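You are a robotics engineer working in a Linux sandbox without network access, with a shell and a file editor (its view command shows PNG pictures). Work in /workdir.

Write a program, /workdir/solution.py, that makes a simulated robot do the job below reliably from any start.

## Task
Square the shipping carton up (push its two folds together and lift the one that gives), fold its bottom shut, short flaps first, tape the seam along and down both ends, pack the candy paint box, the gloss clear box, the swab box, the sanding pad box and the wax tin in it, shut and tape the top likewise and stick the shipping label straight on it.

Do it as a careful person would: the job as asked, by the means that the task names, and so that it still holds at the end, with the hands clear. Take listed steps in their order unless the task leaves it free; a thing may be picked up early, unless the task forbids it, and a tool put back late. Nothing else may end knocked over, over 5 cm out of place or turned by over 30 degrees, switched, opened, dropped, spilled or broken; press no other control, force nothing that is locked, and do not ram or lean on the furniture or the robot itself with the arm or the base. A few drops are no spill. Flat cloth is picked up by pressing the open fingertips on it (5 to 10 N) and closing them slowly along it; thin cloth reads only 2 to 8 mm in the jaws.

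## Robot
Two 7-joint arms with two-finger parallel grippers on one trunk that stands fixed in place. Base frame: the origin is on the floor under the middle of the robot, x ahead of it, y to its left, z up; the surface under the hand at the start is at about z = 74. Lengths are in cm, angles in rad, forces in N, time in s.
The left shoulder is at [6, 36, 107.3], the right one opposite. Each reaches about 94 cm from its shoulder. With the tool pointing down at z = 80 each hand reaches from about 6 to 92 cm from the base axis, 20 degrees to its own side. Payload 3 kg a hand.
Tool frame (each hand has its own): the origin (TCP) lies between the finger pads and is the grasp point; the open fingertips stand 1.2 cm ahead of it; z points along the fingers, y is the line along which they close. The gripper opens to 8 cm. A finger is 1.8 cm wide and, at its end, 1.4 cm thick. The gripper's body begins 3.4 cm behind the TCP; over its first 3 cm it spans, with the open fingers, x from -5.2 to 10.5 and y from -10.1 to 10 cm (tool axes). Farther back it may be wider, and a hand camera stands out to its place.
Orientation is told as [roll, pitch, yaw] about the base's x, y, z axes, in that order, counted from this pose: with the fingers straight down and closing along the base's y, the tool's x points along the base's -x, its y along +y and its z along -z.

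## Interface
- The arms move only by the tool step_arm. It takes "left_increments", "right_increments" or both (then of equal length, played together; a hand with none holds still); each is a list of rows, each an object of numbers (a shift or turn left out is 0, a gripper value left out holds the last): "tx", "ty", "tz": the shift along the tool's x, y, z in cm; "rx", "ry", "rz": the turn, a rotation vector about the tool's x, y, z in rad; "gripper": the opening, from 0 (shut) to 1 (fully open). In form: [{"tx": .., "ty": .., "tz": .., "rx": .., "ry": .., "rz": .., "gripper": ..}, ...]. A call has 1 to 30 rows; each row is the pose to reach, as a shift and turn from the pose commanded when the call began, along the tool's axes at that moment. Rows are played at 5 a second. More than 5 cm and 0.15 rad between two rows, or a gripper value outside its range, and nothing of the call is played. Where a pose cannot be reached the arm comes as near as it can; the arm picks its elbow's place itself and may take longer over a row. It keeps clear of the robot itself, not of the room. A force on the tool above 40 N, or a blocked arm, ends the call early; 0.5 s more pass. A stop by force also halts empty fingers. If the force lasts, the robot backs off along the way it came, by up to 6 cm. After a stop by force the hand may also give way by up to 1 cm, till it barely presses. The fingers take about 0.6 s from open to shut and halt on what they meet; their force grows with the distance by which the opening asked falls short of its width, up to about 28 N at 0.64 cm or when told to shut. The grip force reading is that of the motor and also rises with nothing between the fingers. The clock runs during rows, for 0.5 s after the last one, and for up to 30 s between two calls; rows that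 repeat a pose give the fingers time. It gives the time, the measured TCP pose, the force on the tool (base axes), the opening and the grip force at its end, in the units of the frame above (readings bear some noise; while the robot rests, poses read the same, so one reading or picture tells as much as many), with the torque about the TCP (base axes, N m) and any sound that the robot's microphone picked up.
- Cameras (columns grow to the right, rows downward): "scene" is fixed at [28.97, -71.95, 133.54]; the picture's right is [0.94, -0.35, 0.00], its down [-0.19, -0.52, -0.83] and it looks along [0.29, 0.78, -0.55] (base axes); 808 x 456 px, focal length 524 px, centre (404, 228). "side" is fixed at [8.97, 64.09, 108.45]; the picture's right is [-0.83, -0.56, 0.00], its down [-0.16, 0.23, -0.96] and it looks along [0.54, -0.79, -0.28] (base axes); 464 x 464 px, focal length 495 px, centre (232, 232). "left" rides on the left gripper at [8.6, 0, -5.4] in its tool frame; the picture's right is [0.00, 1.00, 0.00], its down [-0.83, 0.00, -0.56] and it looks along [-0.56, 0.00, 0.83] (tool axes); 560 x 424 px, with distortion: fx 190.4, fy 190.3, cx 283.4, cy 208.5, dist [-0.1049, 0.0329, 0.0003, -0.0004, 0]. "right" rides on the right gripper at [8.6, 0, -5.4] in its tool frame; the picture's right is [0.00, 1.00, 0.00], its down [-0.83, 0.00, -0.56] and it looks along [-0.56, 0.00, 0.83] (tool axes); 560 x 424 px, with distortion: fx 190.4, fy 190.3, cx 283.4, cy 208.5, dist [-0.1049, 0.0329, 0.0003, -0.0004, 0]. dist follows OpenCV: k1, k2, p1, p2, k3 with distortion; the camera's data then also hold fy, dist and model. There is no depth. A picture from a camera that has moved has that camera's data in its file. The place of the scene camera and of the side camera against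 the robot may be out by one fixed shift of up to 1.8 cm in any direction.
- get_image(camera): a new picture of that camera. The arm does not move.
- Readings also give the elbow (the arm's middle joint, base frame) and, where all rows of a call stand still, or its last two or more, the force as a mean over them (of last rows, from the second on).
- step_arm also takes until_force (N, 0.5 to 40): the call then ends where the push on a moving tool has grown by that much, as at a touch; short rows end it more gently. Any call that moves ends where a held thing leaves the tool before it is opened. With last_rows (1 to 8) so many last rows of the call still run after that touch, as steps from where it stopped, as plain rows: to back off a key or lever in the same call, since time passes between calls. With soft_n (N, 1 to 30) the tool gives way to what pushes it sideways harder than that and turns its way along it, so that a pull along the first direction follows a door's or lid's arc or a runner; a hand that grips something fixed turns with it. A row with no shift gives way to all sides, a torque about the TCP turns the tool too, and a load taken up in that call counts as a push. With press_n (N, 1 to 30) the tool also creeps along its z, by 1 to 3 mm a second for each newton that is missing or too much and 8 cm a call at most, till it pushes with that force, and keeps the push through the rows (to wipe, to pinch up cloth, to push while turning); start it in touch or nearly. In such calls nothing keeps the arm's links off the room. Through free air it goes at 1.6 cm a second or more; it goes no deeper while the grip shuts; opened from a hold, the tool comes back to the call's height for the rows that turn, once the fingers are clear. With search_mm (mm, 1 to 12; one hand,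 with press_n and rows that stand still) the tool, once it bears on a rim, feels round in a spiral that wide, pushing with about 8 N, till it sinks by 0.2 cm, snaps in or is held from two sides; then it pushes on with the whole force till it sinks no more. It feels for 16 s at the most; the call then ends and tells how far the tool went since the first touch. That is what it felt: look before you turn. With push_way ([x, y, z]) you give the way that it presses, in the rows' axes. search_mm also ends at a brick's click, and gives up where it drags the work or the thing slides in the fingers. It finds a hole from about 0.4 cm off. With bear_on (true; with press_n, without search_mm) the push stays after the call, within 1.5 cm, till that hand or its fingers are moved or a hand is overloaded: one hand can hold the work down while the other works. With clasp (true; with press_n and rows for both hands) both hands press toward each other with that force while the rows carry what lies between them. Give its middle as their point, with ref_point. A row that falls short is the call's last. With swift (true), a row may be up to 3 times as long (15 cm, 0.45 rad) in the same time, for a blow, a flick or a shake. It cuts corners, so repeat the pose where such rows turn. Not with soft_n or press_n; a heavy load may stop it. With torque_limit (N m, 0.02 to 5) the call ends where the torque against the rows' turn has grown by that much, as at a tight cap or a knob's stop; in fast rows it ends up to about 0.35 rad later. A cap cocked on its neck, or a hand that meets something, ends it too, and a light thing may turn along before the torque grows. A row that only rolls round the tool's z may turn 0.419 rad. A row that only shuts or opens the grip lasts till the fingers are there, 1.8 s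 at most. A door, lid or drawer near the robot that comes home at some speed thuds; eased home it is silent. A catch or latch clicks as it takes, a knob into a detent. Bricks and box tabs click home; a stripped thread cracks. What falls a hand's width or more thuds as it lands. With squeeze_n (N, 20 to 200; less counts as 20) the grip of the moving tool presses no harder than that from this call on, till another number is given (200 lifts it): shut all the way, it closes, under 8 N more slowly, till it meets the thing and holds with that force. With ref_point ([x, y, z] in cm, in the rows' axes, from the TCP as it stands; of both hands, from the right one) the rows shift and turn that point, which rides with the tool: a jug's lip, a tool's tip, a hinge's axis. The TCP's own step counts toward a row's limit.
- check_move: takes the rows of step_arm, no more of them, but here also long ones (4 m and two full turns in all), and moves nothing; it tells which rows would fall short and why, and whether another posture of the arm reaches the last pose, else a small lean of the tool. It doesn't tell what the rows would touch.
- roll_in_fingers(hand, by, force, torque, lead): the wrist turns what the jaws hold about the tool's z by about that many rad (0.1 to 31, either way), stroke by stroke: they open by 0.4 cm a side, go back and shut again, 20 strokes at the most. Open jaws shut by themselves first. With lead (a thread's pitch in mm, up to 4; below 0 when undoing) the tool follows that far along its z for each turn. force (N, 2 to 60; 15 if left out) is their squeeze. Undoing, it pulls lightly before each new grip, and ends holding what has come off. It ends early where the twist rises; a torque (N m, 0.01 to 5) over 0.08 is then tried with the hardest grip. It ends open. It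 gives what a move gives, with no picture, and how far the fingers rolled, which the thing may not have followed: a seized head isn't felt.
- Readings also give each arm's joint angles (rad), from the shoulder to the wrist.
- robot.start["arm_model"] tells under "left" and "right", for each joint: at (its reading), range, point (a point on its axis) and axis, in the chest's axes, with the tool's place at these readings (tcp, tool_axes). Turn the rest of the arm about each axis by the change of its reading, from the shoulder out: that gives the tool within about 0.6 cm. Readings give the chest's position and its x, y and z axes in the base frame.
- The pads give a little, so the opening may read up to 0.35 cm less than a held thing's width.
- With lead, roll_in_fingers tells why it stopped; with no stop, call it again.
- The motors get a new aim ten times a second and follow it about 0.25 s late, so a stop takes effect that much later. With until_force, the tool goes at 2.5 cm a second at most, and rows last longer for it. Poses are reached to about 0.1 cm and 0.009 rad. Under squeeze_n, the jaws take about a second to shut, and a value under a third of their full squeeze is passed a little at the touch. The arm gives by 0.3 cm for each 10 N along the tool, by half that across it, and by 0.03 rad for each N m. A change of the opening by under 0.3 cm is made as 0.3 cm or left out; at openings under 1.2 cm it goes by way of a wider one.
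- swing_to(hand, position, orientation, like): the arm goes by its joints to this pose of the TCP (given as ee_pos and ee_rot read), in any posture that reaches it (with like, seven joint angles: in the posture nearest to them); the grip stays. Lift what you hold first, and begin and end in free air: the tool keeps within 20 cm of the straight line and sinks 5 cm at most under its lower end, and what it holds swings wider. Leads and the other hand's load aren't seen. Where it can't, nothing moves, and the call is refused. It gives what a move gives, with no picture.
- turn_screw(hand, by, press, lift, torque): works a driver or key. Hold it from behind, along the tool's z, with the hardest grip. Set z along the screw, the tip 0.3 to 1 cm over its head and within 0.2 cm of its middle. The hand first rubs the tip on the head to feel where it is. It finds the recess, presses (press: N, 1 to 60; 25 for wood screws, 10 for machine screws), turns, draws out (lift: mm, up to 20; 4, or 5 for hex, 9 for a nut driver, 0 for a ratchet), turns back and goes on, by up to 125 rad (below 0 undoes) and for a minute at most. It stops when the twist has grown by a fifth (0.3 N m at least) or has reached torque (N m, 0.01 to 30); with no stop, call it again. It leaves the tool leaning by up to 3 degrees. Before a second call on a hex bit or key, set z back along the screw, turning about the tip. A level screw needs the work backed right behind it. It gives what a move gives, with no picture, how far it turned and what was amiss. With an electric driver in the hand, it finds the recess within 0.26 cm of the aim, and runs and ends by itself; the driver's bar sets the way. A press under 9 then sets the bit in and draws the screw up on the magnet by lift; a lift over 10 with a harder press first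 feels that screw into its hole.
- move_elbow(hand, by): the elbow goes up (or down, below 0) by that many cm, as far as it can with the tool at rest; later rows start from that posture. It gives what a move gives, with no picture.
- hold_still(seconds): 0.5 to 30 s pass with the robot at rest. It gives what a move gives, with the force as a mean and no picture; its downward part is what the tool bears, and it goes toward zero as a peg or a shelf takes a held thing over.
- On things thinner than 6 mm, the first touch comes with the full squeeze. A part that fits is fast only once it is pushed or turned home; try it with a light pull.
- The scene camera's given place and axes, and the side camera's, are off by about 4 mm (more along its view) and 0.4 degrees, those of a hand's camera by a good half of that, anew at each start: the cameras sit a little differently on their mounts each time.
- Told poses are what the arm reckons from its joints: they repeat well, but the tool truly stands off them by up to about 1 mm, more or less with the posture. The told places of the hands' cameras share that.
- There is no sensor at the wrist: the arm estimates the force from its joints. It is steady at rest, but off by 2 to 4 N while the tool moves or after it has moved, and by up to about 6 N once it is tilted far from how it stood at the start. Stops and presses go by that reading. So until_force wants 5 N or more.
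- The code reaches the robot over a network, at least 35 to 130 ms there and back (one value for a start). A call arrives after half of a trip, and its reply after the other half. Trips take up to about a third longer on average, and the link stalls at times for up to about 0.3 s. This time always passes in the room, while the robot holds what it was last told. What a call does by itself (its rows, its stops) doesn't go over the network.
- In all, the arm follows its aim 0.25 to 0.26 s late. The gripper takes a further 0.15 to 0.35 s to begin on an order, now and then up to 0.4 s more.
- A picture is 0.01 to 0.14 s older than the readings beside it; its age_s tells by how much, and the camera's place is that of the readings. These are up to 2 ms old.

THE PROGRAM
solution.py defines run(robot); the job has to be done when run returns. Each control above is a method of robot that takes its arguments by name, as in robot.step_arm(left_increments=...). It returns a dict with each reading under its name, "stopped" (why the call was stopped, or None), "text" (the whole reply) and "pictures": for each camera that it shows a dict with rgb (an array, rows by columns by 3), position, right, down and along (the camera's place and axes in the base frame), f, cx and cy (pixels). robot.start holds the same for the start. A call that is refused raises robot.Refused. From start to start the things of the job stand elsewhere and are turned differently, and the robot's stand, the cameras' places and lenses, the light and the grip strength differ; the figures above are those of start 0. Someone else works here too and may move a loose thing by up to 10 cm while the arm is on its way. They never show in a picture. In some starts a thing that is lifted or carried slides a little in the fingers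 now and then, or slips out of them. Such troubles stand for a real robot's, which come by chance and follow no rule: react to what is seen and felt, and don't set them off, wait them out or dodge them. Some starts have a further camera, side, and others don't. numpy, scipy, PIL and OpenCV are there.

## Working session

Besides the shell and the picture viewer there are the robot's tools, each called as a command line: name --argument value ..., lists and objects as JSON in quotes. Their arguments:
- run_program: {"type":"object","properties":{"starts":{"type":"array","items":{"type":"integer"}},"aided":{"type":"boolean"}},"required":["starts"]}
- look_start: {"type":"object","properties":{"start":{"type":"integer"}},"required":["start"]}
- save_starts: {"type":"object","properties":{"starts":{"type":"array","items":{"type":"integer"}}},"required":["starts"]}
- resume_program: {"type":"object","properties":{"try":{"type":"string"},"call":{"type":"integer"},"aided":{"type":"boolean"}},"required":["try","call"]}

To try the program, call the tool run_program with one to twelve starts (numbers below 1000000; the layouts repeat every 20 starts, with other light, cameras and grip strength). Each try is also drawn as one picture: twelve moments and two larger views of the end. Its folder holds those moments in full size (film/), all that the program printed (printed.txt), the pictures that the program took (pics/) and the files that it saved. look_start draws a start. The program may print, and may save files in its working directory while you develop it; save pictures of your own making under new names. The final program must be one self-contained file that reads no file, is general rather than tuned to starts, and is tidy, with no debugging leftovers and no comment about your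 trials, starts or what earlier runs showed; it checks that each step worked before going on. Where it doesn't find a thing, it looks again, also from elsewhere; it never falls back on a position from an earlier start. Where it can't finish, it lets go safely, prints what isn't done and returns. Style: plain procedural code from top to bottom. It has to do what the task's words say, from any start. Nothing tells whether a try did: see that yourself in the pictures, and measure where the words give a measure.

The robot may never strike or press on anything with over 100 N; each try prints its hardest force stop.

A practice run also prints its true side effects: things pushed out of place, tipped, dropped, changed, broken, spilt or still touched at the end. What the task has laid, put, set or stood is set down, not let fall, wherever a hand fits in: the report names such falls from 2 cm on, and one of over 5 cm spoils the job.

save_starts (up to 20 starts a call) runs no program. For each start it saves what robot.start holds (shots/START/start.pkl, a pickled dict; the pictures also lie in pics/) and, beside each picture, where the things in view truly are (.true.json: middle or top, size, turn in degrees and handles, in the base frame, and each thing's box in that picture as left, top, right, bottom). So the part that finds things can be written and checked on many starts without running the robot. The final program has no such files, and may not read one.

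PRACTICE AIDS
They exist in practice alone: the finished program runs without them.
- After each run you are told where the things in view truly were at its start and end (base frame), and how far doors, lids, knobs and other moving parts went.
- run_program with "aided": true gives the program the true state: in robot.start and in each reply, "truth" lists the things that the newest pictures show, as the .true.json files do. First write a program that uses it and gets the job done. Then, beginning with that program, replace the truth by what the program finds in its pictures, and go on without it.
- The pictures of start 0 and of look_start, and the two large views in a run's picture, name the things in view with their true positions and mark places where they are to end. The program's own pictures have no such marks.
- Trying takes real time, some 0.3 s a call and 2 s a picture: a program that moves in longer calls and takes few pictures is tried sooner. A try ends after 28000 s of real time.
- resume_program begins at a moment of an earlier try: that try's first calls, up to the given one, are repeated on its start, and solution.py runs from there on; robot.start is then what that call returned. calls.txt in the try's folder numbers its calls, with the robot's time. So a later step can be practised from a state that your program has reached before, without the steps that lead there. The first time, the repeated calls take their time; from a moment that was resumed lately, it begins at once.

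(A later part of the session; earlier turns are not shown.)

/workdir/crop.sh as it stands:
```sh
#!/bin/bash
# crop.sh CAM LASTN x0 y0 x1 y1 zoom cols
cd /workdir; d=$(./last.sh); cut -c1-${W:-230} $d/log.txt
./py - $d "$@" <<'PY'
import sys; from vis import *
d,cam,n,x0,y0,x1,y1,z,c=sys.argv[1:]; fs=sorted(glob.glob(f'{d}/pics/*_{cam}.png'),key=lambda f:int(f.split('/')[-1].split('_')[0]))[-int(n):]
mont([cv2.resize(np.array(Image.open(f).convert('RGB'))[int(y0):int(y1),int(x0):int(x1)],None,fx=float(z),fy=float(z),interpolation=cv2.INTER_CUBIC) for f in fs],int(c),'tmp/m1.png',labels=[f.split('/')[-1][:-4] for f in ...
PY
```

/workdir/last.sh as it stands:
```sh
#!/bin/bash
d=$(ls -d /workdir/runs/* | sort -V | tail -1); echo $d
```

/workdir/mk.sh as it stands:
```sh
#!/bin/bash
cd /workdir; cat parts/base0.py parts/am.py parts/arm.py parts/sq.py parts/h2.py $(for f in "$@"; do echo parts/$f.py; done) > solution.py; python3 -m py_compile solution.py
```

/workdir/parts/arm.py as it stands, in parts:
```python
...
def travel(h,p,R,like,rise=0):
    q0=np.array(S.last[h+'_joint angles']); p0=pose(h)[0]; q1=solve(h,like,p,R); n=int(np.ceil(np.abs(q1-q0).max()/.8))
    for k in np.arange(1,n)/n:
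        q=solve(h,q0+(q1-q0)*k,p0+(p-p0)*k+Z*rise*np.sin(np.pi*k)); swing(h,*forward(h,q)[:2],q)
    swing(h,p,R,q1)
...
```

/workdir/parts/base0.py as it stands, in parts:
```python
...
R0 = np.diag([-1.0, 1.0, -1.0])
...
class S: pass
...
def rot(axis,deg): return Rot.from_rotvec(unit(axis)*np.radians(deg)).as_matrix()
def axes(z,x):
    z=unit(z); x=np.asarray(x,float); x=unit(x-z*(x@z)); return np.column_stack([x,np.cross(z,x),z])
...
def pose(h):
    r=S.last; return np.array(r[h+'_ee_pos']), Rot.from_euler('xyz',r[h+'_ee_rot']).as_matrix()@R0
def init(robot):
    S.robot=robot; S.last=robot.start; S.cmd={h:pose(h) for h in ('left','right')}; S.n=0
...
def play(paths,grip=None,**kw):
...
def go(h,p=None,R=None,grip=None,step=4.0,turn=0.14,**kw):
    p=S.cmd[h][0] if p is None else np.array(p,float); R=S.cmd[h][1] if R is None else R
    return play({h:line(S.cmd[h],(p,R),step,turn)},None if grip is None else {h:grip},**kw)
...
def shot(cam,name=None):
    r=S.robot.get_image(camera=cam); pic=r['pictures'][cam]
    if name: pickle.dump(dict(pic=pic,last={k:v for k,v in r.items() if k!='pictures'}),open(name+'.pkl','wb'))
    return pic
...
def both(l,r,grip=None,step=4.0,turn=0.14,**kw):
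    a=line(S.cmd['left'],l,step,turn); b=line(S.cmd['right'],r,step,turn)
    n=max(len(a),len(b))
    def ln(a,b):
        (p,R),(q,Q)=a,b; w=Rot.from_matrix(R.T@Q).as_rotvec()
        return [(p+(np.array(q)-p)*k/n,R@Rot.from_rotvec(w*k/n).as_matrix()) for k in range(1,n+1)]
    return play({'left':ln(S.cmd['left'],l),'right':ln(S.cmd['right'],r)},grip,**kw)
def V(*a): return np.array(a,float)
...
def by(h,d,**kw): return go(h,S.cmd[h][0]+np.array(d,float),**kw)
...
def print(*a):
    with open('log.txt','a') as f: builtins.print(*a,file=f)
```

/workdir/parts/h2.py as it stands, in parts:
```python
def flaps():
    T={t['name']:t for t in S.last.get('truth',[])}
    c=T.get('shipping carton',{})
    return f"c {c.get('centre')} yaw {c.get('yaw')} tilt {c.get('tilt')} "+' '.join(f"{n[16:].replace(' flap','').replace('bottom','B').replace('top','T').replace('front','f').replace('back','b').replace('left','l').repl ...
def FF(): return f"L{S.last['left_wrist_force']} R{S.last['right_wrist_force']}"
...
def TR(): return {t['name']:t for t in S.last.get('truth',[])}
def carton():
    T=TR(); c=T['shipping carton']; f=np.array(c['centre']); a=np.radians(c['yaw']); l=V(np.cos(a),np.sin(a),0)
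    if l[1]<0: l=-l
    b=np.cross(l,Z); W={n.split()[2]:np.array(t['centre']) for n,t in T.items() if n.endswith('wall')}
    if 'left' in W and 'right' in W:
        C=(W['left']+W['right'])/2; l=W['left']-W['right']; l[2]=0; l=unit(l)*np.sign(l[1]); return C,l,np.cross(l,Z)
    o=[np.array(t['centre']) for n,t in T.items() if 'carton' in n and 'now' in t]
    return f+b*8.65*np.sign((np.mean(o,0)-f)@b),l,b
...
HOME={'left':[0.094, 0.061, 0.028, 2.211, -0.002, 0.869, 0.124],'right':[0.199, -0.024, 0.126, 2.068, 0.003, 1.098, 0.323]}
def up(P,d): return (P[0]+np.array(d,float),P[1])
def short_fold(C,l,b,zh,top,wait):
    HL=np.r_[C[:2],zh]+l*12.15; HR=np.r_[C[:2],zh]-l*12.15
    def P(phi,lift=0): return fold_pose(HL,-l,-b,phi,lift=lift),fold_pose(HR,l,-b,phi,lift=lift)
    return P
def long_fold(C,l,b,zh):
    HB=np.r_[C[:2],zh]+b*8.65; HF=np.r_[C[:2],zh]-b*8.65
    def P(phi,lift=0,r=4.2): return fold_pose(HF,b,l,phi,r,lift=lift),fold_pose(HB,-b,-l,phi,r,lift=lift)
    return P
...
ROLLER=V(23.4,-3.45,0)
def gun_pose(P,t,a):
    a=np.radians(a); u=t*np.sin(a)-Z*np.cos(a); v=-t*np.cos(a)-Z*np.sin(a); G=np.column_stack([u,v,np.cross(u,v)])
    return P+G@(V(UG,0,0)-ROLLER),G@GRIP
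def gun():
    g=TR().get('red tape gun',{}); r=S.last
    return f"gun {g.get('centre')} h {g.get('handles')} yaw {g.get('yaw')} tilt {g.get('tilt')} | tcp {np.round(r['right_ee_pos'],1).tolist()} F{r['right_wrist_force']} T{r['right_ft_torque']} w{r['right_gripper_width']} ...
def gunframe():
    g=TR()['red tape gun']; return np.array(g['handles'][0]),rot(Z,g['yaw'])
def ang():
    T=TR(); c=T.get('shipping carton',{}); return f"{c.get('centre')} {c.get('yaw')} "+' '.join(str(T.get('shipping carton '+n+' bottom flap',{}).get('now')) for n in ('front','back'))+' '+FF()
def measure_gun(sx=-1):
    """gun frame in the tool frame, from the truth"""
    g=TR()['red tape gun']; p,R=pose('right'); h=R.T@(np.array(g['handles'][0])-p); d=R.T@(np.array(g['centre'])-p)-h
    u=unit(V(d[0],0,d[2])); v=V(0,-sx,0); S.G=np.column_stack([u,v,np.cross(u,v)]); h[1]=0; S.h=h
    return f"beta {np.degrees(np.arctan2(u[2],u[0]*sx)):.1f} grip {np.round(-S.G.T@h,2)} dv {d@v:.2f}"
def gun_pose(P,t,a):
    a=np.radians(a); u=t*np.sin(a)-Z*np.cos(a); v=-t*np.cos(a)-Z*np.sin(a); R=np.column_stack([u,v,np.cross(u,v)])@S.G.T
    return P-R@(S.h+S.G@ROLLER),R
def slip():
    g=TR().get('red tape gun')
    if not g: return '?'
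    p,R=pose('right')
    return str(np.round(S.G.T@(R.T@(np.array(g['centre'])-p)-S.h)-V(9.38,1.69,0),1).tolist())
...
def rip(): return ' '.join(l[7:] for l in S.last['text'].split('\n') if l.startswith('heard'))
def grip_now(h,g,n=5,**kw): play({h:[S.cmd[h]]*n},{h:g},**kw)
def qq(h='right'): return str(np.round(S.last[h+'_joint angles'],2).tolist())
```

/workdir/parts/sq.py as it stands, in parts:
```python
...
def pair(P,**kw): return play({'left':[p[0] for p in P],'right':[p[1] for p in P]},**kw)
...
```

View /workdir/tmp/m1.png

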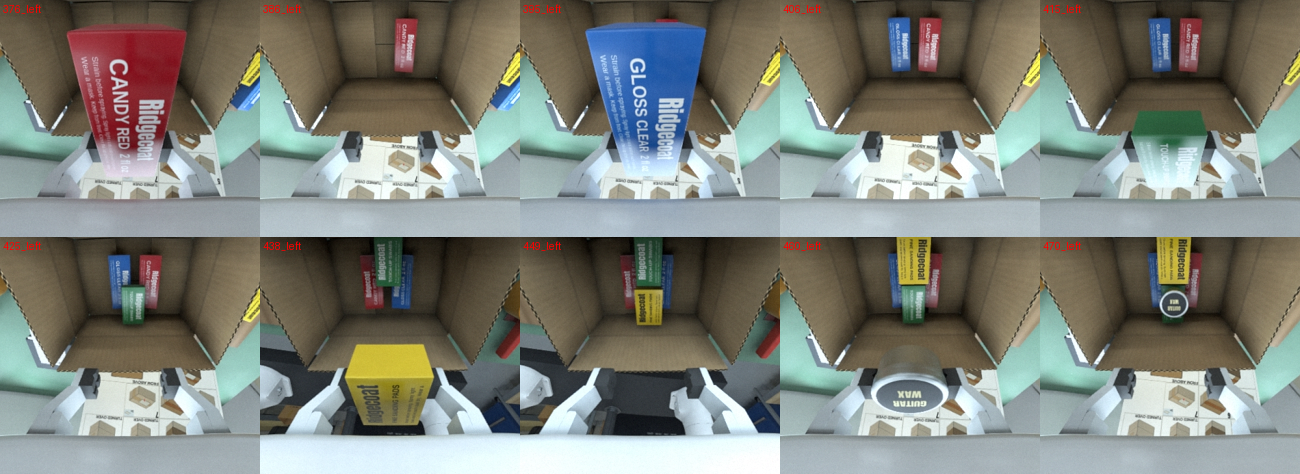

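```bash
cd /workdir; tail -1 runs/038*/calls.txt; ls parts; grep -l short_fold parts/t*.py; ls runs/018*/ ; sed -n '/^def run/,$p' runs/018*/solution.py 2>/dev/null | head -50
```

```text
411 641.7 s get_image
am.py
arm.py
base0.py
h2.py
sq.py
t1.py
t2.py
t3.py
t4.py
t5.py
t6.py
t6head.txt
t7.py
t8.py
calls.txt
film
film.png
log.txt
pics
printed.txt
solution.py
def run(robot):
    init(robot); shot('side')
    for top in (138,146,155):
        C,l,b=carton(); print(C,l,b,ang())
        both(up(S.cmd['left'],(0,0,106-S.cmd['left'][0][2])),up(S.cmd['right'],(0,0,106-S.cmd['right'][0][2])))
        P=long_fold(C,l,b,92.7)
        L,R=[up(p,Z*9) for p in P(0,2)]
        both(up(L,l*15),up(R,-l*15)); both(L,R); note()
        both(*P(0,2)); a0=0; ok=True
        for a1 in (8,14,20,26,32,40,60,90):
            pair([P(a) for a in np.linspace(a0,a1,4)[1:]]); print('at',a1,ang()); a0=a1
            if abs(S.last['left_wrist_force'][0])>24: ok=False; break
        shot('side')
        if ok: break
        pair([P(a) for a in np.linspace(a0,-20,6)[1:]]); both(L,R); print(ang()); both(up(L,l*15),up(R,-l*15))
        C,l,b=carton(); Q=short_fold(C,l,b,92.3,0,0)
        both(*[up(p,Z*12) for p in Q(60)]); both(*Q(60))
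        pair([Q(a) for a in np.linspace(60,top,10)[1:]]); S.last=robot.hold_still(seconds=8); print('held',ang())
        pair([Q(a) for a in np.linspace(top,60,10)[1:]]); print('released',ang())
    S.last=robot.hold_still(seconds=8); note()
    pair([P(a) for a in np.linspace(90,35,7)[1:]]); print('  released',flaps(),FF())
    both(*[up(p,Z*10) for p in P(35)]); shot('side'); print(flaps())
```

```bash
cd /workdir; cat > parts/h3.py <<'EOF'
def shut(C,l,top):
    b=np.cross(l,Z); P=short_fold(C,l,b,top-.55,0,0)
    both(*[up(p,Z*12) for p in P(0,2)],{'left':1,'right':1}); both(*P(0,2),step=2)
    pair([P(a) for a in np.linspace(0,149,26)]); print('short',ang()); shot('scene'); print(flaps()); S.last=S.robot.hold_still(seconds=8)
    pair([P(a) for a in np.linspace(149,70,10)[1:]]); both(*[up(p,Z*17) for p in P(70)]); shot('scene'); print(flaps())
    P=long_fold(C,l,b,top-.2); L,R=[up(p,Z*9) for p in P(0,2)]
    both(up(L,l*15),up(R,-l*15)); both(L,R); both(*P(0,2),step=2)
    pair([P(a) for a in np.linspace(0,90,19)]); print('long',ang(),qq('left'),qq()); S.last=S.robot.hold_still(seconds=8)
    pair([P(a) for a in np.linspace(90,35,7)[1:]]); both(*[up(p,Z*10) for p in P(35)]); both(up(S.cmd['left'],l*22),up(S.cmd['right'],-l*22)); shot('scene'); print(flaps())
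def take_gun():
    be=np.radians(35); R=axes(V(np.sin(be),0,-np.cos(be)),X)
    travel('right',V(46.5,-48,92),R,[-2.08,0.62,1.4,2.68,-2.1,0.15,-1.92],rise=8); shot('right')
    H,Gn=gunframe(); R=Gn@R; p=H+Gn@V(5.0,0,1.1); S.rest=(H,Gn)
    go('right',p+Z*8,R,grip=.55); go('right',p,step=1.5)
    grip_now('right',0); by('right',(0,0,12),step=1); shot('right'); print(gun(),measure_gun(1),qq())
def put_gun():
    H,Gn=S.rest; R=Gn@S.G.T; p=H-R@S.h
    travel('right',p+Z*14,R,[-2.08,0.62,1.4,2.68,-2.1,0.15,-1.92],rise=8); go('right',p+Z*1.5,R,step=2); go('right',p-Z*.1,step=.5)
    grip_now('right',.55); by('right',(0,0,12),step=2)
def tape(C,l,like,mid):
    b=np.cross(l,Z)
    def G(s,z,a): return gun_pose(C+l*s+Z*z,l,a)
    def where():
        p,R=pose('right'); d=p+R@(S.h+S.G@ROLLER)-C; return np.round([d@l,d@b,d[2]],2)
    def path(pts,step=.7):
        P=[]
        for A,B in zip(pts,pts[1:]):
            A,B=V(*A),V(*B); n=max(1,int(np.ceil(max(np.linalg.norm((B-A)[:2])/step,abs(B[2]-A[2])/3.5))))
            P+=[G(*(A+(B-A)*k/n)) for k in range(1,n+1)]
        return P
    def rep(tag): print(tag,where().tolist(),rip(),'|',ang(),slip(),qq())
    def press(pts,way,n,hold=1):
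        S.cmd['right']=G(*pts[0])
        play({'right':[G(*pts[0])]*hold+path(pts)},press_n=n,push_way=list(map(float,S.cmd['right'][1].T@way))); rep(pts[-1])
    def free(s,z,a,**kw):
        go('right',*G(s,z,a),step=1,turn=.1); S.cmd['right']=pose('right'); go('right',*G(s,z,a))
    travel('right',*G(-19,3,45),like,rise=8); shot('right'); print(measure_gun(1),qq())
    RL=axes(-Z*np.cos(.4)-l*np.sin(.4),l); tip=C+l*9.5
    travel('left',tip+Z*14-RL[:,2]*1.2,RL,[0.47,-0.03,0.2,2.18,0.38,0.7,-0.89])
    for h in (7,1,-.3): go('left',tip+Z*h-RL[:,2]*1.2,grip=.7,step=1)
    print(ang())
    go('right',*G(-15,-3,45)); free(-13.9,-3,45)
    press([(-13.9,-3,45),(-13.9,-.4,45)],l,5,8)
    free(-14.6,0,45); free(-13.4,1.8,30); free(-11.4,1.6,17)
    press([(-11.4,1.6,17),(-3,1.6,mid)],-Z,8,8)
    by('left',(0,0,1.5),step=.5); by('left',(0,3,8)); go('left',V(62,42,112))
    press([(-3,1.6,mid),(11.3,1.6,-45)],-Z,8)
    free(11.5,2.6,-45); free(14,1.6,-60); free(14,-.5,-72); shot('scene')
    RL=axes(-Z-.5*b,b); tip=C+l*9+b*6
    travel('left',tip+Z*8+b*10+l*6-RL[:,2]*1.2,RL,[0.06,0.61,0.59,1.63,0,1.32,-2.35]); print(qq('left'),ang())
    go('left',tip+Z*2-RL[:,2]*1.2,grip=0); go('left',tip-Z*.5-RL[:,2]*1.2,step=.5); print(ang(),qq('left'))
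    press([(14,-.5,-72),(14,-5.5,-72)],-l,5,8); shot('scene')
    free(14.6,-5.5,-72); free(14.4,-5.5,-36)
    press([(14.4,-5.5,-36),(14.4,-5.55,-36)],-l,5,8)
    free(15,-5.5,-40)
    by('left',(0,0,3)); go('left',S.cmd['left'][0]+b*10+l*6+Z*6); travel('left',V(62,45,110),R0,HOME['left'])
    for k in ((16,6,-40),(-3,7,5),(-19,7,40)): go('right',*G(*k))
    shot('scene')
EOF
cat > parts/t9.py <<'EOF'
def run(robot):
    init(robot); shot('scene'); C=V(50.95,-9.45,84.5); l=rot(Z,10)@Y
    go('left',V(50,15,103),R0); shut(C,l,84.5); C,l,b=carton(); C[2]=84.5; print(C,l)
    take_gun(); tape(C,l,[-1.74,1.31,1.18,2.37,-2.36,-0.05,1.56],0); put_gun(); shot('scene'); shot('side')
EOF
./mk.sh h3 t9
```

```text
(no output)
```

resume_program --try "038_start15" --call 411 --aided true

```text
start 15: the program ran to its end; ended at 809 s after 92 calls; force stops 0; side effects: none; picture: runs/039_start15/film.png
truly, at the start (base frame, cm): shipping carton middle [48.1, -6.5, 74.2], turned -90.0 degrees; candy paint box middle [40.6, 25.0, 76.7], turned 0.0 degrees; shipping carton inside top [43.6, -6.5, 82.8], turned -90.0 degrees; gloss clear box middle [56.6, 25.0, 76.7], turned 0.0 degrees; swab box middle [39.1, 15.0, 75.9], turned 0.0 degrees; sanding pad box middle [50.4, 15.0, 76.3], turned 0.0 degrees; wax tin middle [60.8, 15.0, 76.1], turned -90.0 degrees; shipping label middle [69.0, -28.0, 81.5], turned -90.0 degrees; shipping carton back top flap middle [57.5, -23.5, 75.2], turned to 0.0 degrees (shut 90.0, open 0.0); shipping carton right top flap middle [57.1, -27.0, 74.5], turned to -0.0 degrees (shut 90.0, open 0.0); shipping carton back wall middle [48.1, -23.5, 75.2], turned to 178.0 degrees (shut 90.0, open 0.0); shipping carton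 right wall middle [48.1, -27.0, 74.5], turned to 2.0 degrees (shut 90.0, open 0.0); label feeder middle [71.6, -28.0, 77.7], turned -90.0 degrees; shipping carton back bottom flap middle [38.7, -23.5, 75.2], turned to 0.0 degrees (shut 90.0, open 0.0); red tape gun middle [50.6, -46.0, 76.9], turned 5.0 degrees; shipping carton right bottom flap middle [39.1, -27.0, 74.5], turned to -0.0 degrees (shut 90.0, open 0.0)
truly, at the end (base frame, cm): shipping carton middle [59.3, -8.1, 79.2], turned -79.0 degrees; candy paint box middle [50.1, -6.5, 76.6], turned 11.0 degrees; gloss clear box middle [51.3, -12.7, 76.5], turned 11.0 degrees; swab box middle [54.8, -9.2, 79.4], turned 11.0 degrees; sanding pad box middle [46.7, -10.7, 79.9], turned 11.0 degrees; wax tin middle [53.6, -9.3, 81.8], turned -79.0 degrees; shipping label middle [69.0, -28.0, 81.5], turned -90.0 degrees; red tape gun middle [50.4, -45.8, 76.9], turned 5.0 degrees; shipping carton right wall middle [53.1, -21.7, 79.2], turned to 89.8 degrees (shut 90.0, open 0.0); shipping carton right top flap middle [52.3, -17.4, 83.9], turned to 90.1 degrees (shut 90.0, open 0.0); polishing cloth middle [68.8, -67.4, 75.7], its own corners [[69.7, -68.2, 74.1], [74.2, -58.8, 74.1], [71.4, -60.2, 77.4], [61.4, -80.5, 74.1]], 26% lying open; shipping carton right bottom flap middle [52.3, -17.4, 74.5], turned to 89.7 degrees (shut 90.0, open 0.0); label feeder middle [71.6, -28.0, 77.7], turned -90.0 degrees; shipping carton back top flap middle [46.5, -10.6, 84.3], turned to 90.2 degrees (shut 90.0, open 0.0); shipping carton back wall middle [42.3, -11.4, 79.2], turned to 90.2 degrees (shut 90.0, open 0.0); shipping carton front top flap middle [55.1, -8.9, 84.3], turned to 90.3 degrees (shut 90.0, open 0.0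)
truly, parts that move: shipping carton back top flap turns from 90 (shut) to 0 (open) degrees: 0 at the start, -0.1 to 90.3 on the way, 90.2 at the end; shipping carton right top flap turns from 90 (shut) to 0 (open) degrees: -0 at the start, -1.3 to 144.1 on the way, 90.1 at the end; shipping carton back wall turns from 90 (shut) to 0 (open) degrees: 178 at the start, 90.2 to 178 on the way, 90.2 at the end; shipping carton right wall turns from 90 (shut) to 0 (open) degrees: 2 at the start, 2 to 89.8 on the way, 89.8 at the end; shipping carton back bottom flap turns from 90 (shut) to 0 (open) degrees: 0 at the start, 0 to 90.1 on the way, 90 at the end; shipping carton right bottom flap turns from 90 (shut) to 0 (open) degrees: -0 at the start, -0 to 89.9 on the way, 89.7 at the end; shipping carton left top flap turns from 90 (shut) to 0 (open) degrees: 0 at the start, 0 to 145.1 on the way, 90.1 at the end; shipping carton left wall turns from 90 (shut) to 0 (open) degrees: 89.8 at the start, 89.8 to 89.8 on the way, 89.8 at the end
```

```bash
cd /workdir; W=200 ./crop.sh scene 8 150 30 650 400 .7 4
```

```text
short [59.6, -7.9, 79.2] -80.0 90.1 90.0 L[-0.4, -4.1, 4.0] R[0.7, 0.1, 4.1]
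c [59.6, -7.9, 79.2] yaw -80.0 tilt 90 rwall=89.8 lwall=89.8 rT=143.7 lT=144.5 rB=89.8 lB=89.8 bB=90.0 fB=90.1 bwall=90.2
c [59.6, -7.9, 79.2] yaw -80.0 tilt 90 rT=87.1 lT=87.7 bT=-0.1 fT=0.6 lwall=89.8 rwall=89.8 bwall=90.2 lB=89.7 rB=89.7
!! ['left hand out of reach, approached as far as the arm can: row 4 (row 4: the arm would meet the other arm; short by 2.0 cm and 0.0 rad)']
STOP None
long [59.2, -8.0, 79.2] -79.0 90.0 90.0 L[-5.7, -2.0, 10.4] R[8.1, -2.5, 9.6] [0.68, 0.46, 0.28, 2.11, -0.87, 0.59, 0.26] [0.34, 0.67, 0.13, 1.65, 0.01, 1.17, -1.29]
c [59.2, -8.0, 79.2] yaw -79.0 tilt 90 lT=87.7 rT=87.3 lwall=89.8 rwall=89.8 fT=46.1 bT=48.5 bwall=90.2
[50.7  -9.65 84.5 ] [-0.18899978  0.98197713  0.        ]
gun [50.6, -45.9, 88.8] h [[41.4, -48.4, 89.0]] yaw 5.0 tilt 1 | tcp [46.4, -48.0, 90.0] F[2.0, -1.1, -5.1] T[0.22, 0.22, 0.3] w2.19 g27.3 beta 35.6 grip [4.99 0.   1.05] dv 1.71 [-2.02, 0.53, 1.35, 2
beta 36.0 grip [4.95 0.   1.08] dv 1.73 [-1.66, 0.92, 1.11, 2.28, -2.08, -0.4, 1.52]
[59.2, -8.0, 79.2] -79.0 90.0 90.0 L[-1.8, -1.1, 15.9] R[1.1, 0.6, -4.2]
(-13.9, -0.4, 45) [-13.42, -0.0, -0.76] rip, rip | [59.2, -8.0, 79.2] -79.0 90.0 90.0 L[-2.7, -0.8, 16.1] R[2.4, -3.0, -4.8] [-0.1, 0.1, -0.0] [-1.76, 1.25, 1.2, 2.44, -2.09, -0.05, 1.31]
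(-3, 1.6, 0) [-2.7, 0.11, 1.0] rip, rip, rip | [59.2, -8.0, 79.2] -79.0 90.0 90.0 L[-0.8, -2.1, 14.2] R[3.0, -3.8, 17.5] [-0.1, -0.1, -0.1] [-1.51, 0.92, 1.9, 2.69, -2.11, 0.83, 1.65]
(11.3, 1.6, -45) [9.34, 0.05, -0.79] rip, rip, rip | [59.2, -8.0, 79.2] -79.0 None None L[-2.1, -1.8, 1.0] R[1.9, -1.7, 4.9] [-0.6, 0.6, -0.1] [0.16, 0.59, 1.1, 2.08, -1.72, 1.59, 1.41]
[-0.0, 0.74, 0.52, 1.39, -0.07, 1.46, -2.48] [59.2, -8.0, 79.2] -79.0 90.0 None L[-1.6, -0.5, 1.1] R[1.9, 0.4, -2.2]
[59.2, -8.0, 79.2] -79.0 90.0 90.0 L[-9.1, 4.3, 24.2] R[1.4, 0.2, -2.2] [0.07, 0.73, 0.56, 1.68, -0.05, 1.17, -2.35]
(14, -5.5, -72) [13.41, -0.06, -5.48] rip, rip | [59.3, -8.1, 79.2] -79.0 90.0 None L[-7.3, 2.3, 23.2] R[1.3, 2.8, -0.6] [-0.1, 0.1, 0.0] [0.7, 1.04, 0.77, 1.59, -1.87, 1.92, 1.1]
(14.4, -5.55, -36) [13.82, -0.03, -5.6] snap | [59.3, -8.1, 79.2] -79.0 90.0 90.0 L[-6.5, 1.7, 23.0] R[0.5, 3.1, -2.2] [-0.2, -0.0, -0.0] [0.11, 0.64, 1.12, 2.09, -1.76, 1.48, 1.58]
```

View /workdir/tmp/m1.png

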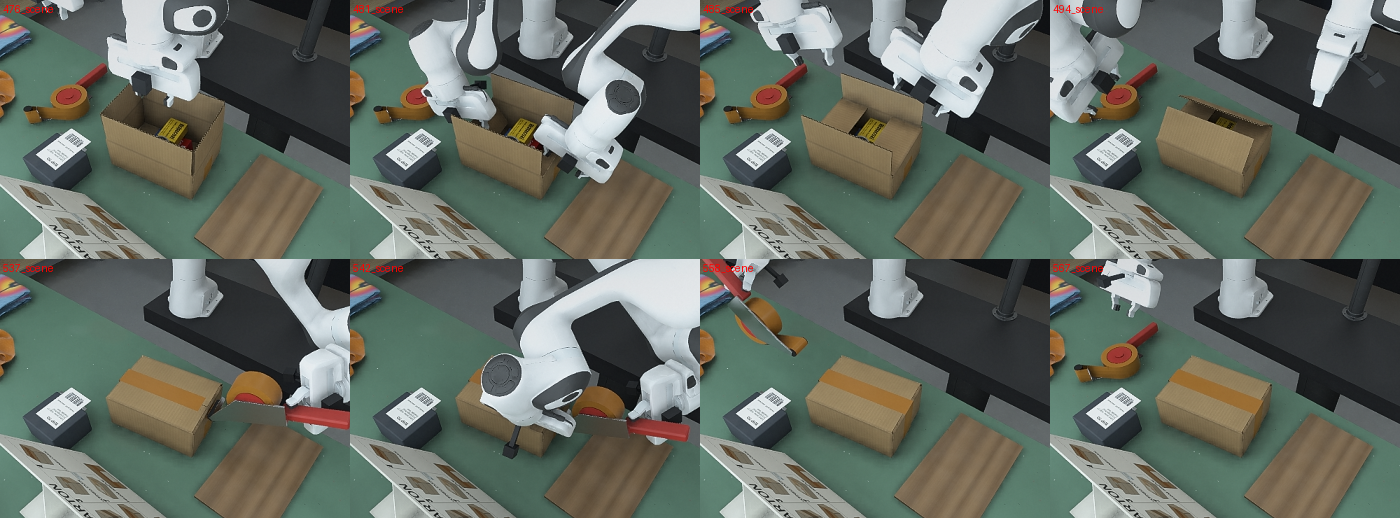

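```bash
cd /workdir; tail -1 runs/039*/calls.txt; cat > parts/t10.py <<'EOF'
def lab():
    return {k:v for k,v in TR().get('shipping label',{}).items() if k!='name'}
def run(robot):
    init(robot); shot('scene'); E=V(63.3,-28,81.5); e=X
    def H(e,p): p=np.radians(p); return axes(e*np.cos(p)-Z*np.sin(p),np.cross(e,Z))
    R=H(e,36)
    travel('right',E-e*8+Z*10,R,[0.1,0.3,0.1,2.2,0,1.6,-1.3],rise=5); print(qq()); shot('right')
    go('right',E-e*3+Z*.3,grip=.4,step=2); shot('right'); shot('scene'); print(FF())
    go('right',E+e*.7,step=.5); shot('right'); shot('scene'); print(FF(),lab())
    grip_now('right',0,8); shot('right'); shot('scene'); print(FF(),S.last['right_gripper_width'],lab(),rip())
    for d in ((-1,0,1),(-1.5,0,1.5),(-2,0,2),(-2,0,4)):
        by('right',d,step=.4); shot('right'); shot('scene'); print(d,FF(),S.last['right_gripper_width'],lab(),rip())
EOF
./mk.sh h3 t10
```

```text
503 809.1 s get_image
```

resume_program --try "039_start15" --call 501 --aided true

```text
start 15: the program ran to its end; ended at 833 s after 28 calls; force stops 0; side effects: pk label is still touched; picture: runs/040_start15/film.png
truly, at the start (base frame, cm): shipping carton middle [48.1, -6.5, 74.2], turned -90.0 degrees; candy paint box middle [40.6, 25.0, 76.7], turned 0.0 degrees; shipping carton inside top [43.6, -6.5, 82.8], turned -90.0 degrees; gloss clear box middle [56.6, 25.0, 76.7], turned 0.0 degrees; swab box middle [39.1, 15.0, 75.9], turned 0.0 degrees; sanding pad box middle [50.4, 15.0, 76.3], turned 0.0 degrees; wax tin middle [60.8, 15.0, 76.1], turned -90.0 degrees; shipping label middle [69.0, -28.0, 81.5], turned -90.0 degrees; shipping carton back top flap middle [57.5, -23.5, 75.2], turned to 0.0 degrees (shut 90.0,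 open 0.0); shipping carton right top flap middle [57.1, -27.0, 74.5], turned to -0.0 degrees (shut 90.0, open 0.0); shipping carton back wall middle [48.1, -23.5, 75.2], turned to 178.0 degrees (shut 90.0, open 0.0); shipping carton right wall middle [48.1, -27.0, 74.5], turned to 2.0 degrees (shut 90.0, open 0.0); label feeder middle [71.6, -28.0, 77.7], turned -90.0 degrees; shipping carton back bottom flap middle [38.7, -23.5, 75.2], turned to 0.0 degrees (shut 90.0, open 0.0); red tape gun middle [50.6, -46.0, 76.9], turned 5.0 degrees; shipping carton right bottom flap middle [39.1, -27.0, 74.5], turned to -0.0 degrees (shut 90.0, open 0.0)
truly, at the end (base frame, cm): shipping carton middle [59.3, -8.1, 79.2], turned -79.0 degrees; candy paint box middle [50.1, -6.5, 76.6], turned 11.0 degrees; gloss clear box middle [51.3, -12.7, 76.5], turned 11.0 degrees; swab box middle [54.8, -9.2, 79.4], turned 11.0 degrees; sanding pad box middle [46.7, -10.7, 79.9], turned 11.0 degrees; wax tin middle [53.6, -9.3, 81.8], turned -79.0 degrees; shipping label middle [61.1, -27.9, 86.2], turned -90.0 degrees; shipping carton right wall middle [53.1, -21.7, 79.2], turned to 89.8 degrees (shut 90.0, open 0.0); shipping carton right top flap middle [52.3, -17.4, 83.9], turned to 90.1 degrees (shut 90.0, open 0.0); label feeder middle [71.6, -28.0, 77.7], turned -90.0 degrees; shipping carton right bottom flap middle [52.3, -17.4, 74.5], turned to 89.7 degrees (shut 90.0, open 0.0); shipping carton front top flap middle [55.1, -8.9, 84.3], turned to 90.3 degrees (shut 90.0, open 0.0); shipping carton back top flap middle [46.5, -10.6, 84.3], turned to 90.2 degrees (shut 90.0, open 0.0); red tape gun middle [50.4, -45.8, 76.9], turned 5.0 degrees; shipping carton front bottom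 flap middle [55.1, -8.9, 74.2], turned to 90.0 degrees (shut 90.0, open 0.0); shipping carton back wall middle [42.3, -11.4, 79.2], turned to 90.2 degrees (shut 90.0, open 0.0)
truly, parts that move: shipping carton back top flap turns from 90 (shut) to 0 (open) degrees: 0 at the start, -0.1 to 90.3 on the way, 90.2 at the end; shipping carton right top flap turns from 90 (shut) to 0 (open) degrees: -0 at the start, -1.3 to 144.1 on the way, 90.1 at the end; shipping carton back wall turns from 90 (shut) to 0 (open) degrees: 178 at the start, 90.2 to 178 on the way, 90.2 at the end; shipping carton right wall turns from 90 (shut) to 0 (open) degrees: 2 at the start, 2 to 89.8 on the way, 89.8 at the end; shipping carton back bottom flap turns from 90 (shut) to 0 (open) degrees: 0 at the start, 0 to 90 on the way, 90 at the end; shipping carton right bottom flap turns from 90 (shut) to 0 (open) degrees: -0 at the start, -0 to 89.8 on the way, 89.7 at the end; shipping carton front top flap turns from 90 (shut) to 0 (open) degrees: 0.6 at the start, 0.6 to 90.3 on the way, 90.3 at the end; shipping carton left top flap turns from 90 (shut) to 0 (open) degrees: 1.4 at the start, 1.4 to 145.1 on the way, 90.1 at the end
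```

```bash
cd /workdir; W=250 ./crop.sh scene 7 170 130 350 300 1.8 4; cp tmp/m1.png tmp/m2.png; ./crop.sh right 8 100 0 460 360 .9 4 >/dev/null; python3 -c "
from PIL import Image
a,b=Image.open('tmp/m2.png'),Image.open('tmp/m1.png'); c=Image.new('RGB',(max(a.width,b.width),a.height+b.height)); c.paste(a,(0,0)); c.paste(b,(0,a.height)); c.save('tmp/m1.png')"
```

```text
[-0.56, 0.08, 0.71, 2.51, -2.75, 0.4, 1.25]
L[0.2, -0.6, 0.3] R[1.0, 0.2, 1.2]
L[0.5, -0.5, 0.1] R[-0.7, 0.7, 0.4] {'centre': [69.0, -28.0, 81.5], 'size': [7.6, 11.4, 0.0], 'yaw': -90.0, 'tilt': 0, 'foot_top_z': [81.4, 81.6]}
L[0.3, -0.4, 0.3] R[-1.3, -0.5, 19.3] 0.73 {'centre': [69.1, -28.0, 81.9], 'size': [7.6, 11.4, 0.0], 'yaw': -90.0, 'tilt': 0, 'foot_top_z': [81.5, 82.4]} 
(-1, 0, 1) L[0.2, -0.4, 0.5] R[9.1, -0.2, 14.8] 0.08 {'centre': [68.0, -28.0, 83.4], 'size': [7.6, 11.4, 0.0], 'yaw': -90.0, 'tilt': 31, 'foot_top_z': [81.5, 85.3]} 
(-1.5, 0, 1.5) L[0.3, -0.3, 0.5] R[1.0, -0.3, 0.0] 0.03 {'centre': [66.5, -28.0, 82.9], 'size': [7.6, 11.4, 0.0], 'yaw': -90.0, 'tilt': 8, 'foot_top_z': [81.5, 84.3]} 
(-2, 0, 2) L[0.2, -0.3, 0.3] R[1.5, 1.3, 1.3] 0.03 {'centre': [64.3, -27.9, 83.9], 'size': [7.6, 11.4, 0.0], 'yaw': -90.0, 'tilt': 25, 'foot_top_z': [81.5, 86.3]} 
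(-2, 0, 4) L[0.3, -0.1, 0.8] R[1.6, -0.1, -1.2] 0.03 {'centre': [61.1, -27.9, 86.2], 'size': [7.6, 11.4, 0.0], 'yaw': -90.0, 'tilt': 48, 'foot_top_z': [82.2, 90.3]} 
```

View /workdir/tmp/m1.png

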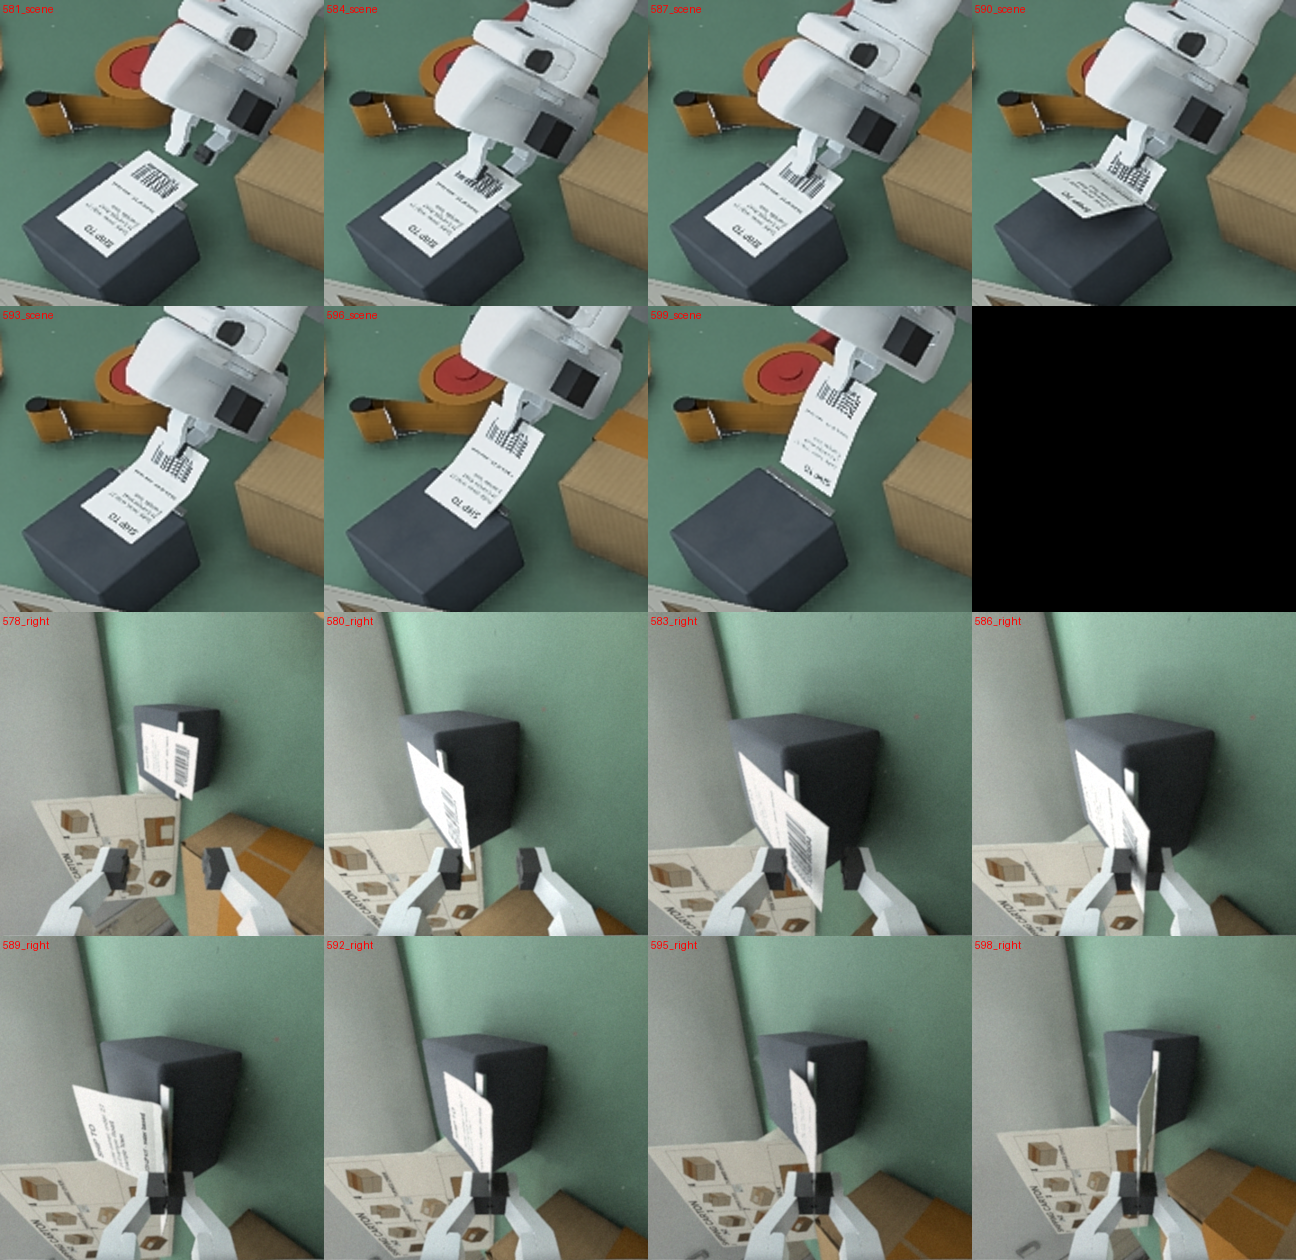

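```bash
cd /workdir; cat > parts/t10.py <<'EOF'
def lab():
    t=TR().get('shipping label')
    if not t: return '?'
    d=np.array(t['centre'])-S.C; return f"{np.round([d@S.l,d@np.cross(S.l,Z),d[2]],1).tolist()} yaw {t['yaw']} tilt {t['tilt']} z {t['foot_top_z']} {rip()} {FF()}"
def run(robot):
    init(robot); shot('scene'); E=V(63.3,-28,81.5); e=X; C,l,b=carton(); C[2]=84.5; S.C,S.l=C,l
    def H(e,p): p=np.radians(p); return axes(e*np.cos(p)-Z*np.sin(p),np.cross(e,Z))
    R=H(e,36)
    travel('right',E-e*8+Z*10,R,[-0.56, 0.08, 0.71, 2.51, -2.75, 0.4, 1.25],rise=5)
    go('right',E-e*3+Z*.6,grip=.55,step=2); go('right',E+e*.9+Z*.6,step=.8); go('right',E+e*1.0+Z*1.1,grip=.2,step=.2)
    grip_now('right',0,8); shot('scene'); print(S.last['right_gripper_width'],lab())
    for d in ((-.5,0,.5),(-.5,0,.5),(-1,0,1),(-2,0,2),(-2,0,10)):
        by('right',d,step=.5); print(d,lab())
    end=C+l*3.3-b*4.3
    def at(a,r=10.4): a=np.radians(a); return end-l*r*np.cos(a)+Z*r*np.sin(a)
    travel('right',at(48)+Z*4,H(l,40),[0.2,0.3,0.2,2.2,-1.6,0.6,-1.2]); print(qq()); shot('scene'); print(lab())
    for a in (50,46,40,30,20,12,8):
        go('right',at(a)+Z*max(0,(a-46)*.2),step=.5); shot('scene'); print(a,lab())
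    RL=axes(-Z*np.cos(.4)-l*np.sin(.4),l); tip=end-l*2
    travel('left',tip+Z*10+l*4-RL[:,2]*1.2,RL,[0.47,-0.03,0.2,2.18,0.38,0.7,-0.89])
    go('left',tip+Z*1.5-RL[:,2]*1.2,grip=.35); go('left',tip+Z*.1-RL[:,2]*1.2,step=.4); shot('scene'); print('pressed',lab())
    grip_now('right',.1); shot('scene'); print('open',lab())
    for k in range(3):
        by('right',-l*1.2,step=.3); shot('scene'); print('back',lab())
    by('right',-l*8+Z*8); by('left',Z*3+l*6); shot('scene'); print(lab())
EOF
./mk.sh h3 t10
```

```text
(no output)
```

resume_program --try "039_start15" --call 501 --aided true

```text
start 15: the program ran to its end; ended at 868 s after 52 calls; force stops 0; side effects: none; picture: runs/041_start15/film.png
truly, at the start (base frame, cm): shipping carton middle [48.1, -6.5, 74.2], turned -90.0 degrees; candy paint box middle [40.6, 25.0, 76.7], turned 0.0 degrees; shipping carton inside top [43.6, -6.5, 82.8], turned -90.0 degrees; gloss clear box middle [56.6, 25.0, 76.7], turned 0.0 degrees; swab box middle [39.1, 15.0, 75.9], turned 0.0 degrees; sanding pad box middle [50.4, 15.0, 76.3], turned 0.0 degrees; wax tin middle [60.8, 15.0, 76.1], turned -90.0 degrees; shipping label middle [69.0, -28.0, 81.5], turned -90.0 degrees; shipping carton back top flap middle [57.5, -23.5, 75.2], turned to 0.0 degrees (shut 90.0, open 0.0); shipping carton right top flap middle [57.1, -27.0, 74.5], turned to -0.0 degrees (shut 90.0, open 0.0); shipping carton back wall middle [48.1, -23.5, 75.2], turned to 178.0 degrees (shut 90.0, open 0.0); shipping carton right wall middle [48.1, -27.0, 74.5], turned to 2.0 degrees (shut 90.0, open 0.0); label feeder middle [71.6, -28.0, 77.7], turned -90.0 degrees; shipping carton back bottom flap middle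 [38.7, -23.5, 75.2], turned to 0.0 degrees (shut 90.0, open 0.0); red tape gun middle [50.6, -46.0, 76.9], turned 5.0 degrees; shipping carton right bottom flap middle [39.1, -27.0, 74.5], turned to -0.0 degrees (shut 90.0, open 0.0)
truly, at the end (base frame, cm): shipping carton middle [59.8, -10.4, 79.2], turned -80.0 degrees; shipping label middle [47.6, -14.8, 84.5], turned 9.0 degrees; shipping carton left top flap middle [49.9, -4.1, 83.9], turned to 90.0 degrees (shut 90.0, open 0.0); shipping carton left wall middle [49.2, 0.1, 79.2], turned to 89.8 degrees (shut 90.0, open 0.0); shipping carton back top flap middle [46.9, -12.6, 84.3], turned to 90.3 degrees (shut 90.0, open 0.0); shipping carton right top flap middle [52.6, -19.6, 83.9], turned to 90.0 degrees (shut 90.0, open 0.0); shipping carton front top flap middle [55.5, -11.1, 84.3], turned to 90.2 degrees (shut 90.0, open 0.0); shipping carton back wall middle [42.7, -13.4, 79.2], turned to 90.2 degrees (shut 90.0, open 0.0); shipping carton right wall middle [53.3, -23.9, 79.2], turned to 89.8 degrees (shut 90.0, open 0.0); red tape gun middle [50.4, -45.8, 76.9], turned 5.0 degrees; goods board middle [49.6, 19.5, 74.4], turned -90.0 degrees; label feeder middle [71.5, -28.0, 77.7], turned -90.0 degrees; carton leaflet middle [82.6, 3.0, 87.3], turned -90.0 degrees
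truly, parts that move: shipping carton back top flap turns from 90 (shut) to 0 (open) degrees: 0 at the start, 0 to 90.3 on the way, 90.3 at the end; shipping carton right top flap turns from 90 (shut) to 0 (open) degrees: -0 at the start, -0 to 90.1 on the way, 90 at the end; shipping carton back wall turns from 90 (shut) to 0 (open) degrees: 178 at the start, 90.2 to 178 on the way, 90.2 at the end; shipping carton right wall turns from 90 (shut) to 0 (open) degrees: 2 at the start, 2 to 89.8 on the way, 89.8 at the end; shipping carton back bottom flap turns from 90 (shut) to 0 (open) degrees: 0 at the start, 0 to 0 on the way, 0 at the end; shipping carton right bottom flap turns from 90 (shut) to 0 (open) degrees: -0 at the start, -0 to -0 on the way, -0 at the end; shipping carton front top flap turns from 90 (shut) to 0 (open) degrees: 90.3 at the start, 90.2 to 90.3 on the way, 90.2 at the end; shipping carton left top flap turns from 90 (shut) to 0 (open) degrees: 90.1 at the start, 90 to 90.1 on the way, 90 at the end
```

```bash
cd /workdir; W=250 ./crop.sh scene 15 290 110 470 250 1.5 5
```

```text
0.05 [-21.4, 14.7, -1.9] yaw -90.0 tilt 0 z [81.5, 83.7]  L[-0.3, -0.9, 0.1] R[5.1, 0.4, 13.2]
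(-0.5, 0, 0.5) [-21.2, 13.5, -0.9] yaw -90.0 tilt 35 z [81.5, 85.8]  L[-0.5, -1.2, 0.3] R[4.6, -0.1, 4.3]
(-0.5, 0, 0.5) [-21.2, 13.5, -1.8] yaw -90.0 tilt 2 z [81.5, 83.9]  L[-0.9, -0.3, -0.1] R[1.5, -0.8, 0.9]
(-1, 0, 1) [-20.9, 12.4, -1.3] yaw -90.0 tilt 16 z [81.5, 85.0]  L[-1.7, 0.1, -1.1] R[1.4, -0.1, -0.7]
(-2, 0, 2) [-20.6, 10.3, -0.3] yaw -90.0 tilt 29 z [81.5, 87.0]  L[-1.3, 0.1, -1.0] R[0.8, -0.3, 0.6]
(-2, 0, 10) [-20.0, 7.2, 8.5] yaw -90.0 tilt 48 z [89.0, 97.0]  L[-1.2, -0.5, 0.1] R[1.5, 0.5, -0.9]
[-1.37, 1.3, 1.51, 2.53, -0.7, 0.7, -2.64]
[-0.4, -4.2, 7.9] yaw 11.0 tilt 51 z [88.2, 96.7]  L[-0.2, -0.4, -1.7] R[1.5, -2.4, -0.6]
50 [-0.0, -4.2, 4.9] yaw 11.0 tilt 52 z [85.1, 93.7]  L[-0.1, -0.4, -1.7] R[1.3, -2.4, 1.4]
46 [-0.3, -4.1, 3.9] yaw 10.0 tilt 46 z [84.5, 92.4]  L[-0.2, -0.6, -1.7] R[0.5, 0.5, 0.1]
40 [-0.6, -4.1, 3.5] yaw 11.0 tilt 40 z [84.5, 91.6]  L[-0.4, -0.5, -1.7] R[1.3, -0.6, 1.5]
30 [-1.2, -4.1, 2.8] yaw 11.0 tilt 30 z [84.5, 90.2]  L[-0.4, -0.4, -1.7] R[0.0, -0.6, 0.8]
20 [-1.7, -4.1, 2.0] yaw 11.0 tilt 19 z [84.5, 88.5]  L[-0.3, -0.5, -1.4] R[0.2, -0.7, 0.0]
12 [-2.0, -4.2, 1.3] yaw 11.0 tilt 1 z [84.5, 87.0]  L[-0.2, -0.3, -1.8] R[0.7, 0.1, 1.1]
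8 [-2.1, -4.1, 1.2] yaw 11.0 tilt 2 z [84.5, 86.9]  L[-0.3, -0.5, -1.6] R[0.1, 2.9, 17.7]
pressed [-2.1, -4.1, 1.2] yaw 11.0 tilt 2 z [84.4, 86.9]  L[-4.0, -2.0, 9.9] R[-0.9, 2.7, 16.3]
open [-2.1, -4.1, 1.1] yaw 11.0 tilt 0 z [84.4, 86.7]  L[-3.3, -1.7, 9.2] R[-2.3, 1.5, 5.8]
back [-2.7, -4.1, 1.0] yaw 10.0 tilt 0 z [84.4, 86.5]  L[-0.8, -4.5, 7.4] R[-0.2, 13.0, 12.4]
back [-3.4, -4.1, 0.8] yaw 10.0 tilt 0 z [84.4, 86.2]  L[-0.7, -4.2, 8.1] R[-2.5, 13.7, 16.3]
back [-4.5, -4.0, 0.7] yaw 10.0 tilt 0 z [84.4, 86.0]  L[-1.2, -3.6, 6.9] R[-0.4, 11.5, 12.9]
[-4.3, -4.1, 0.0] yaw 9.0 tilt 0 z [84.4, 84.5]  L[-1.4, -1.8, -1.1] R[1.6, -0.6, 0.0]
```

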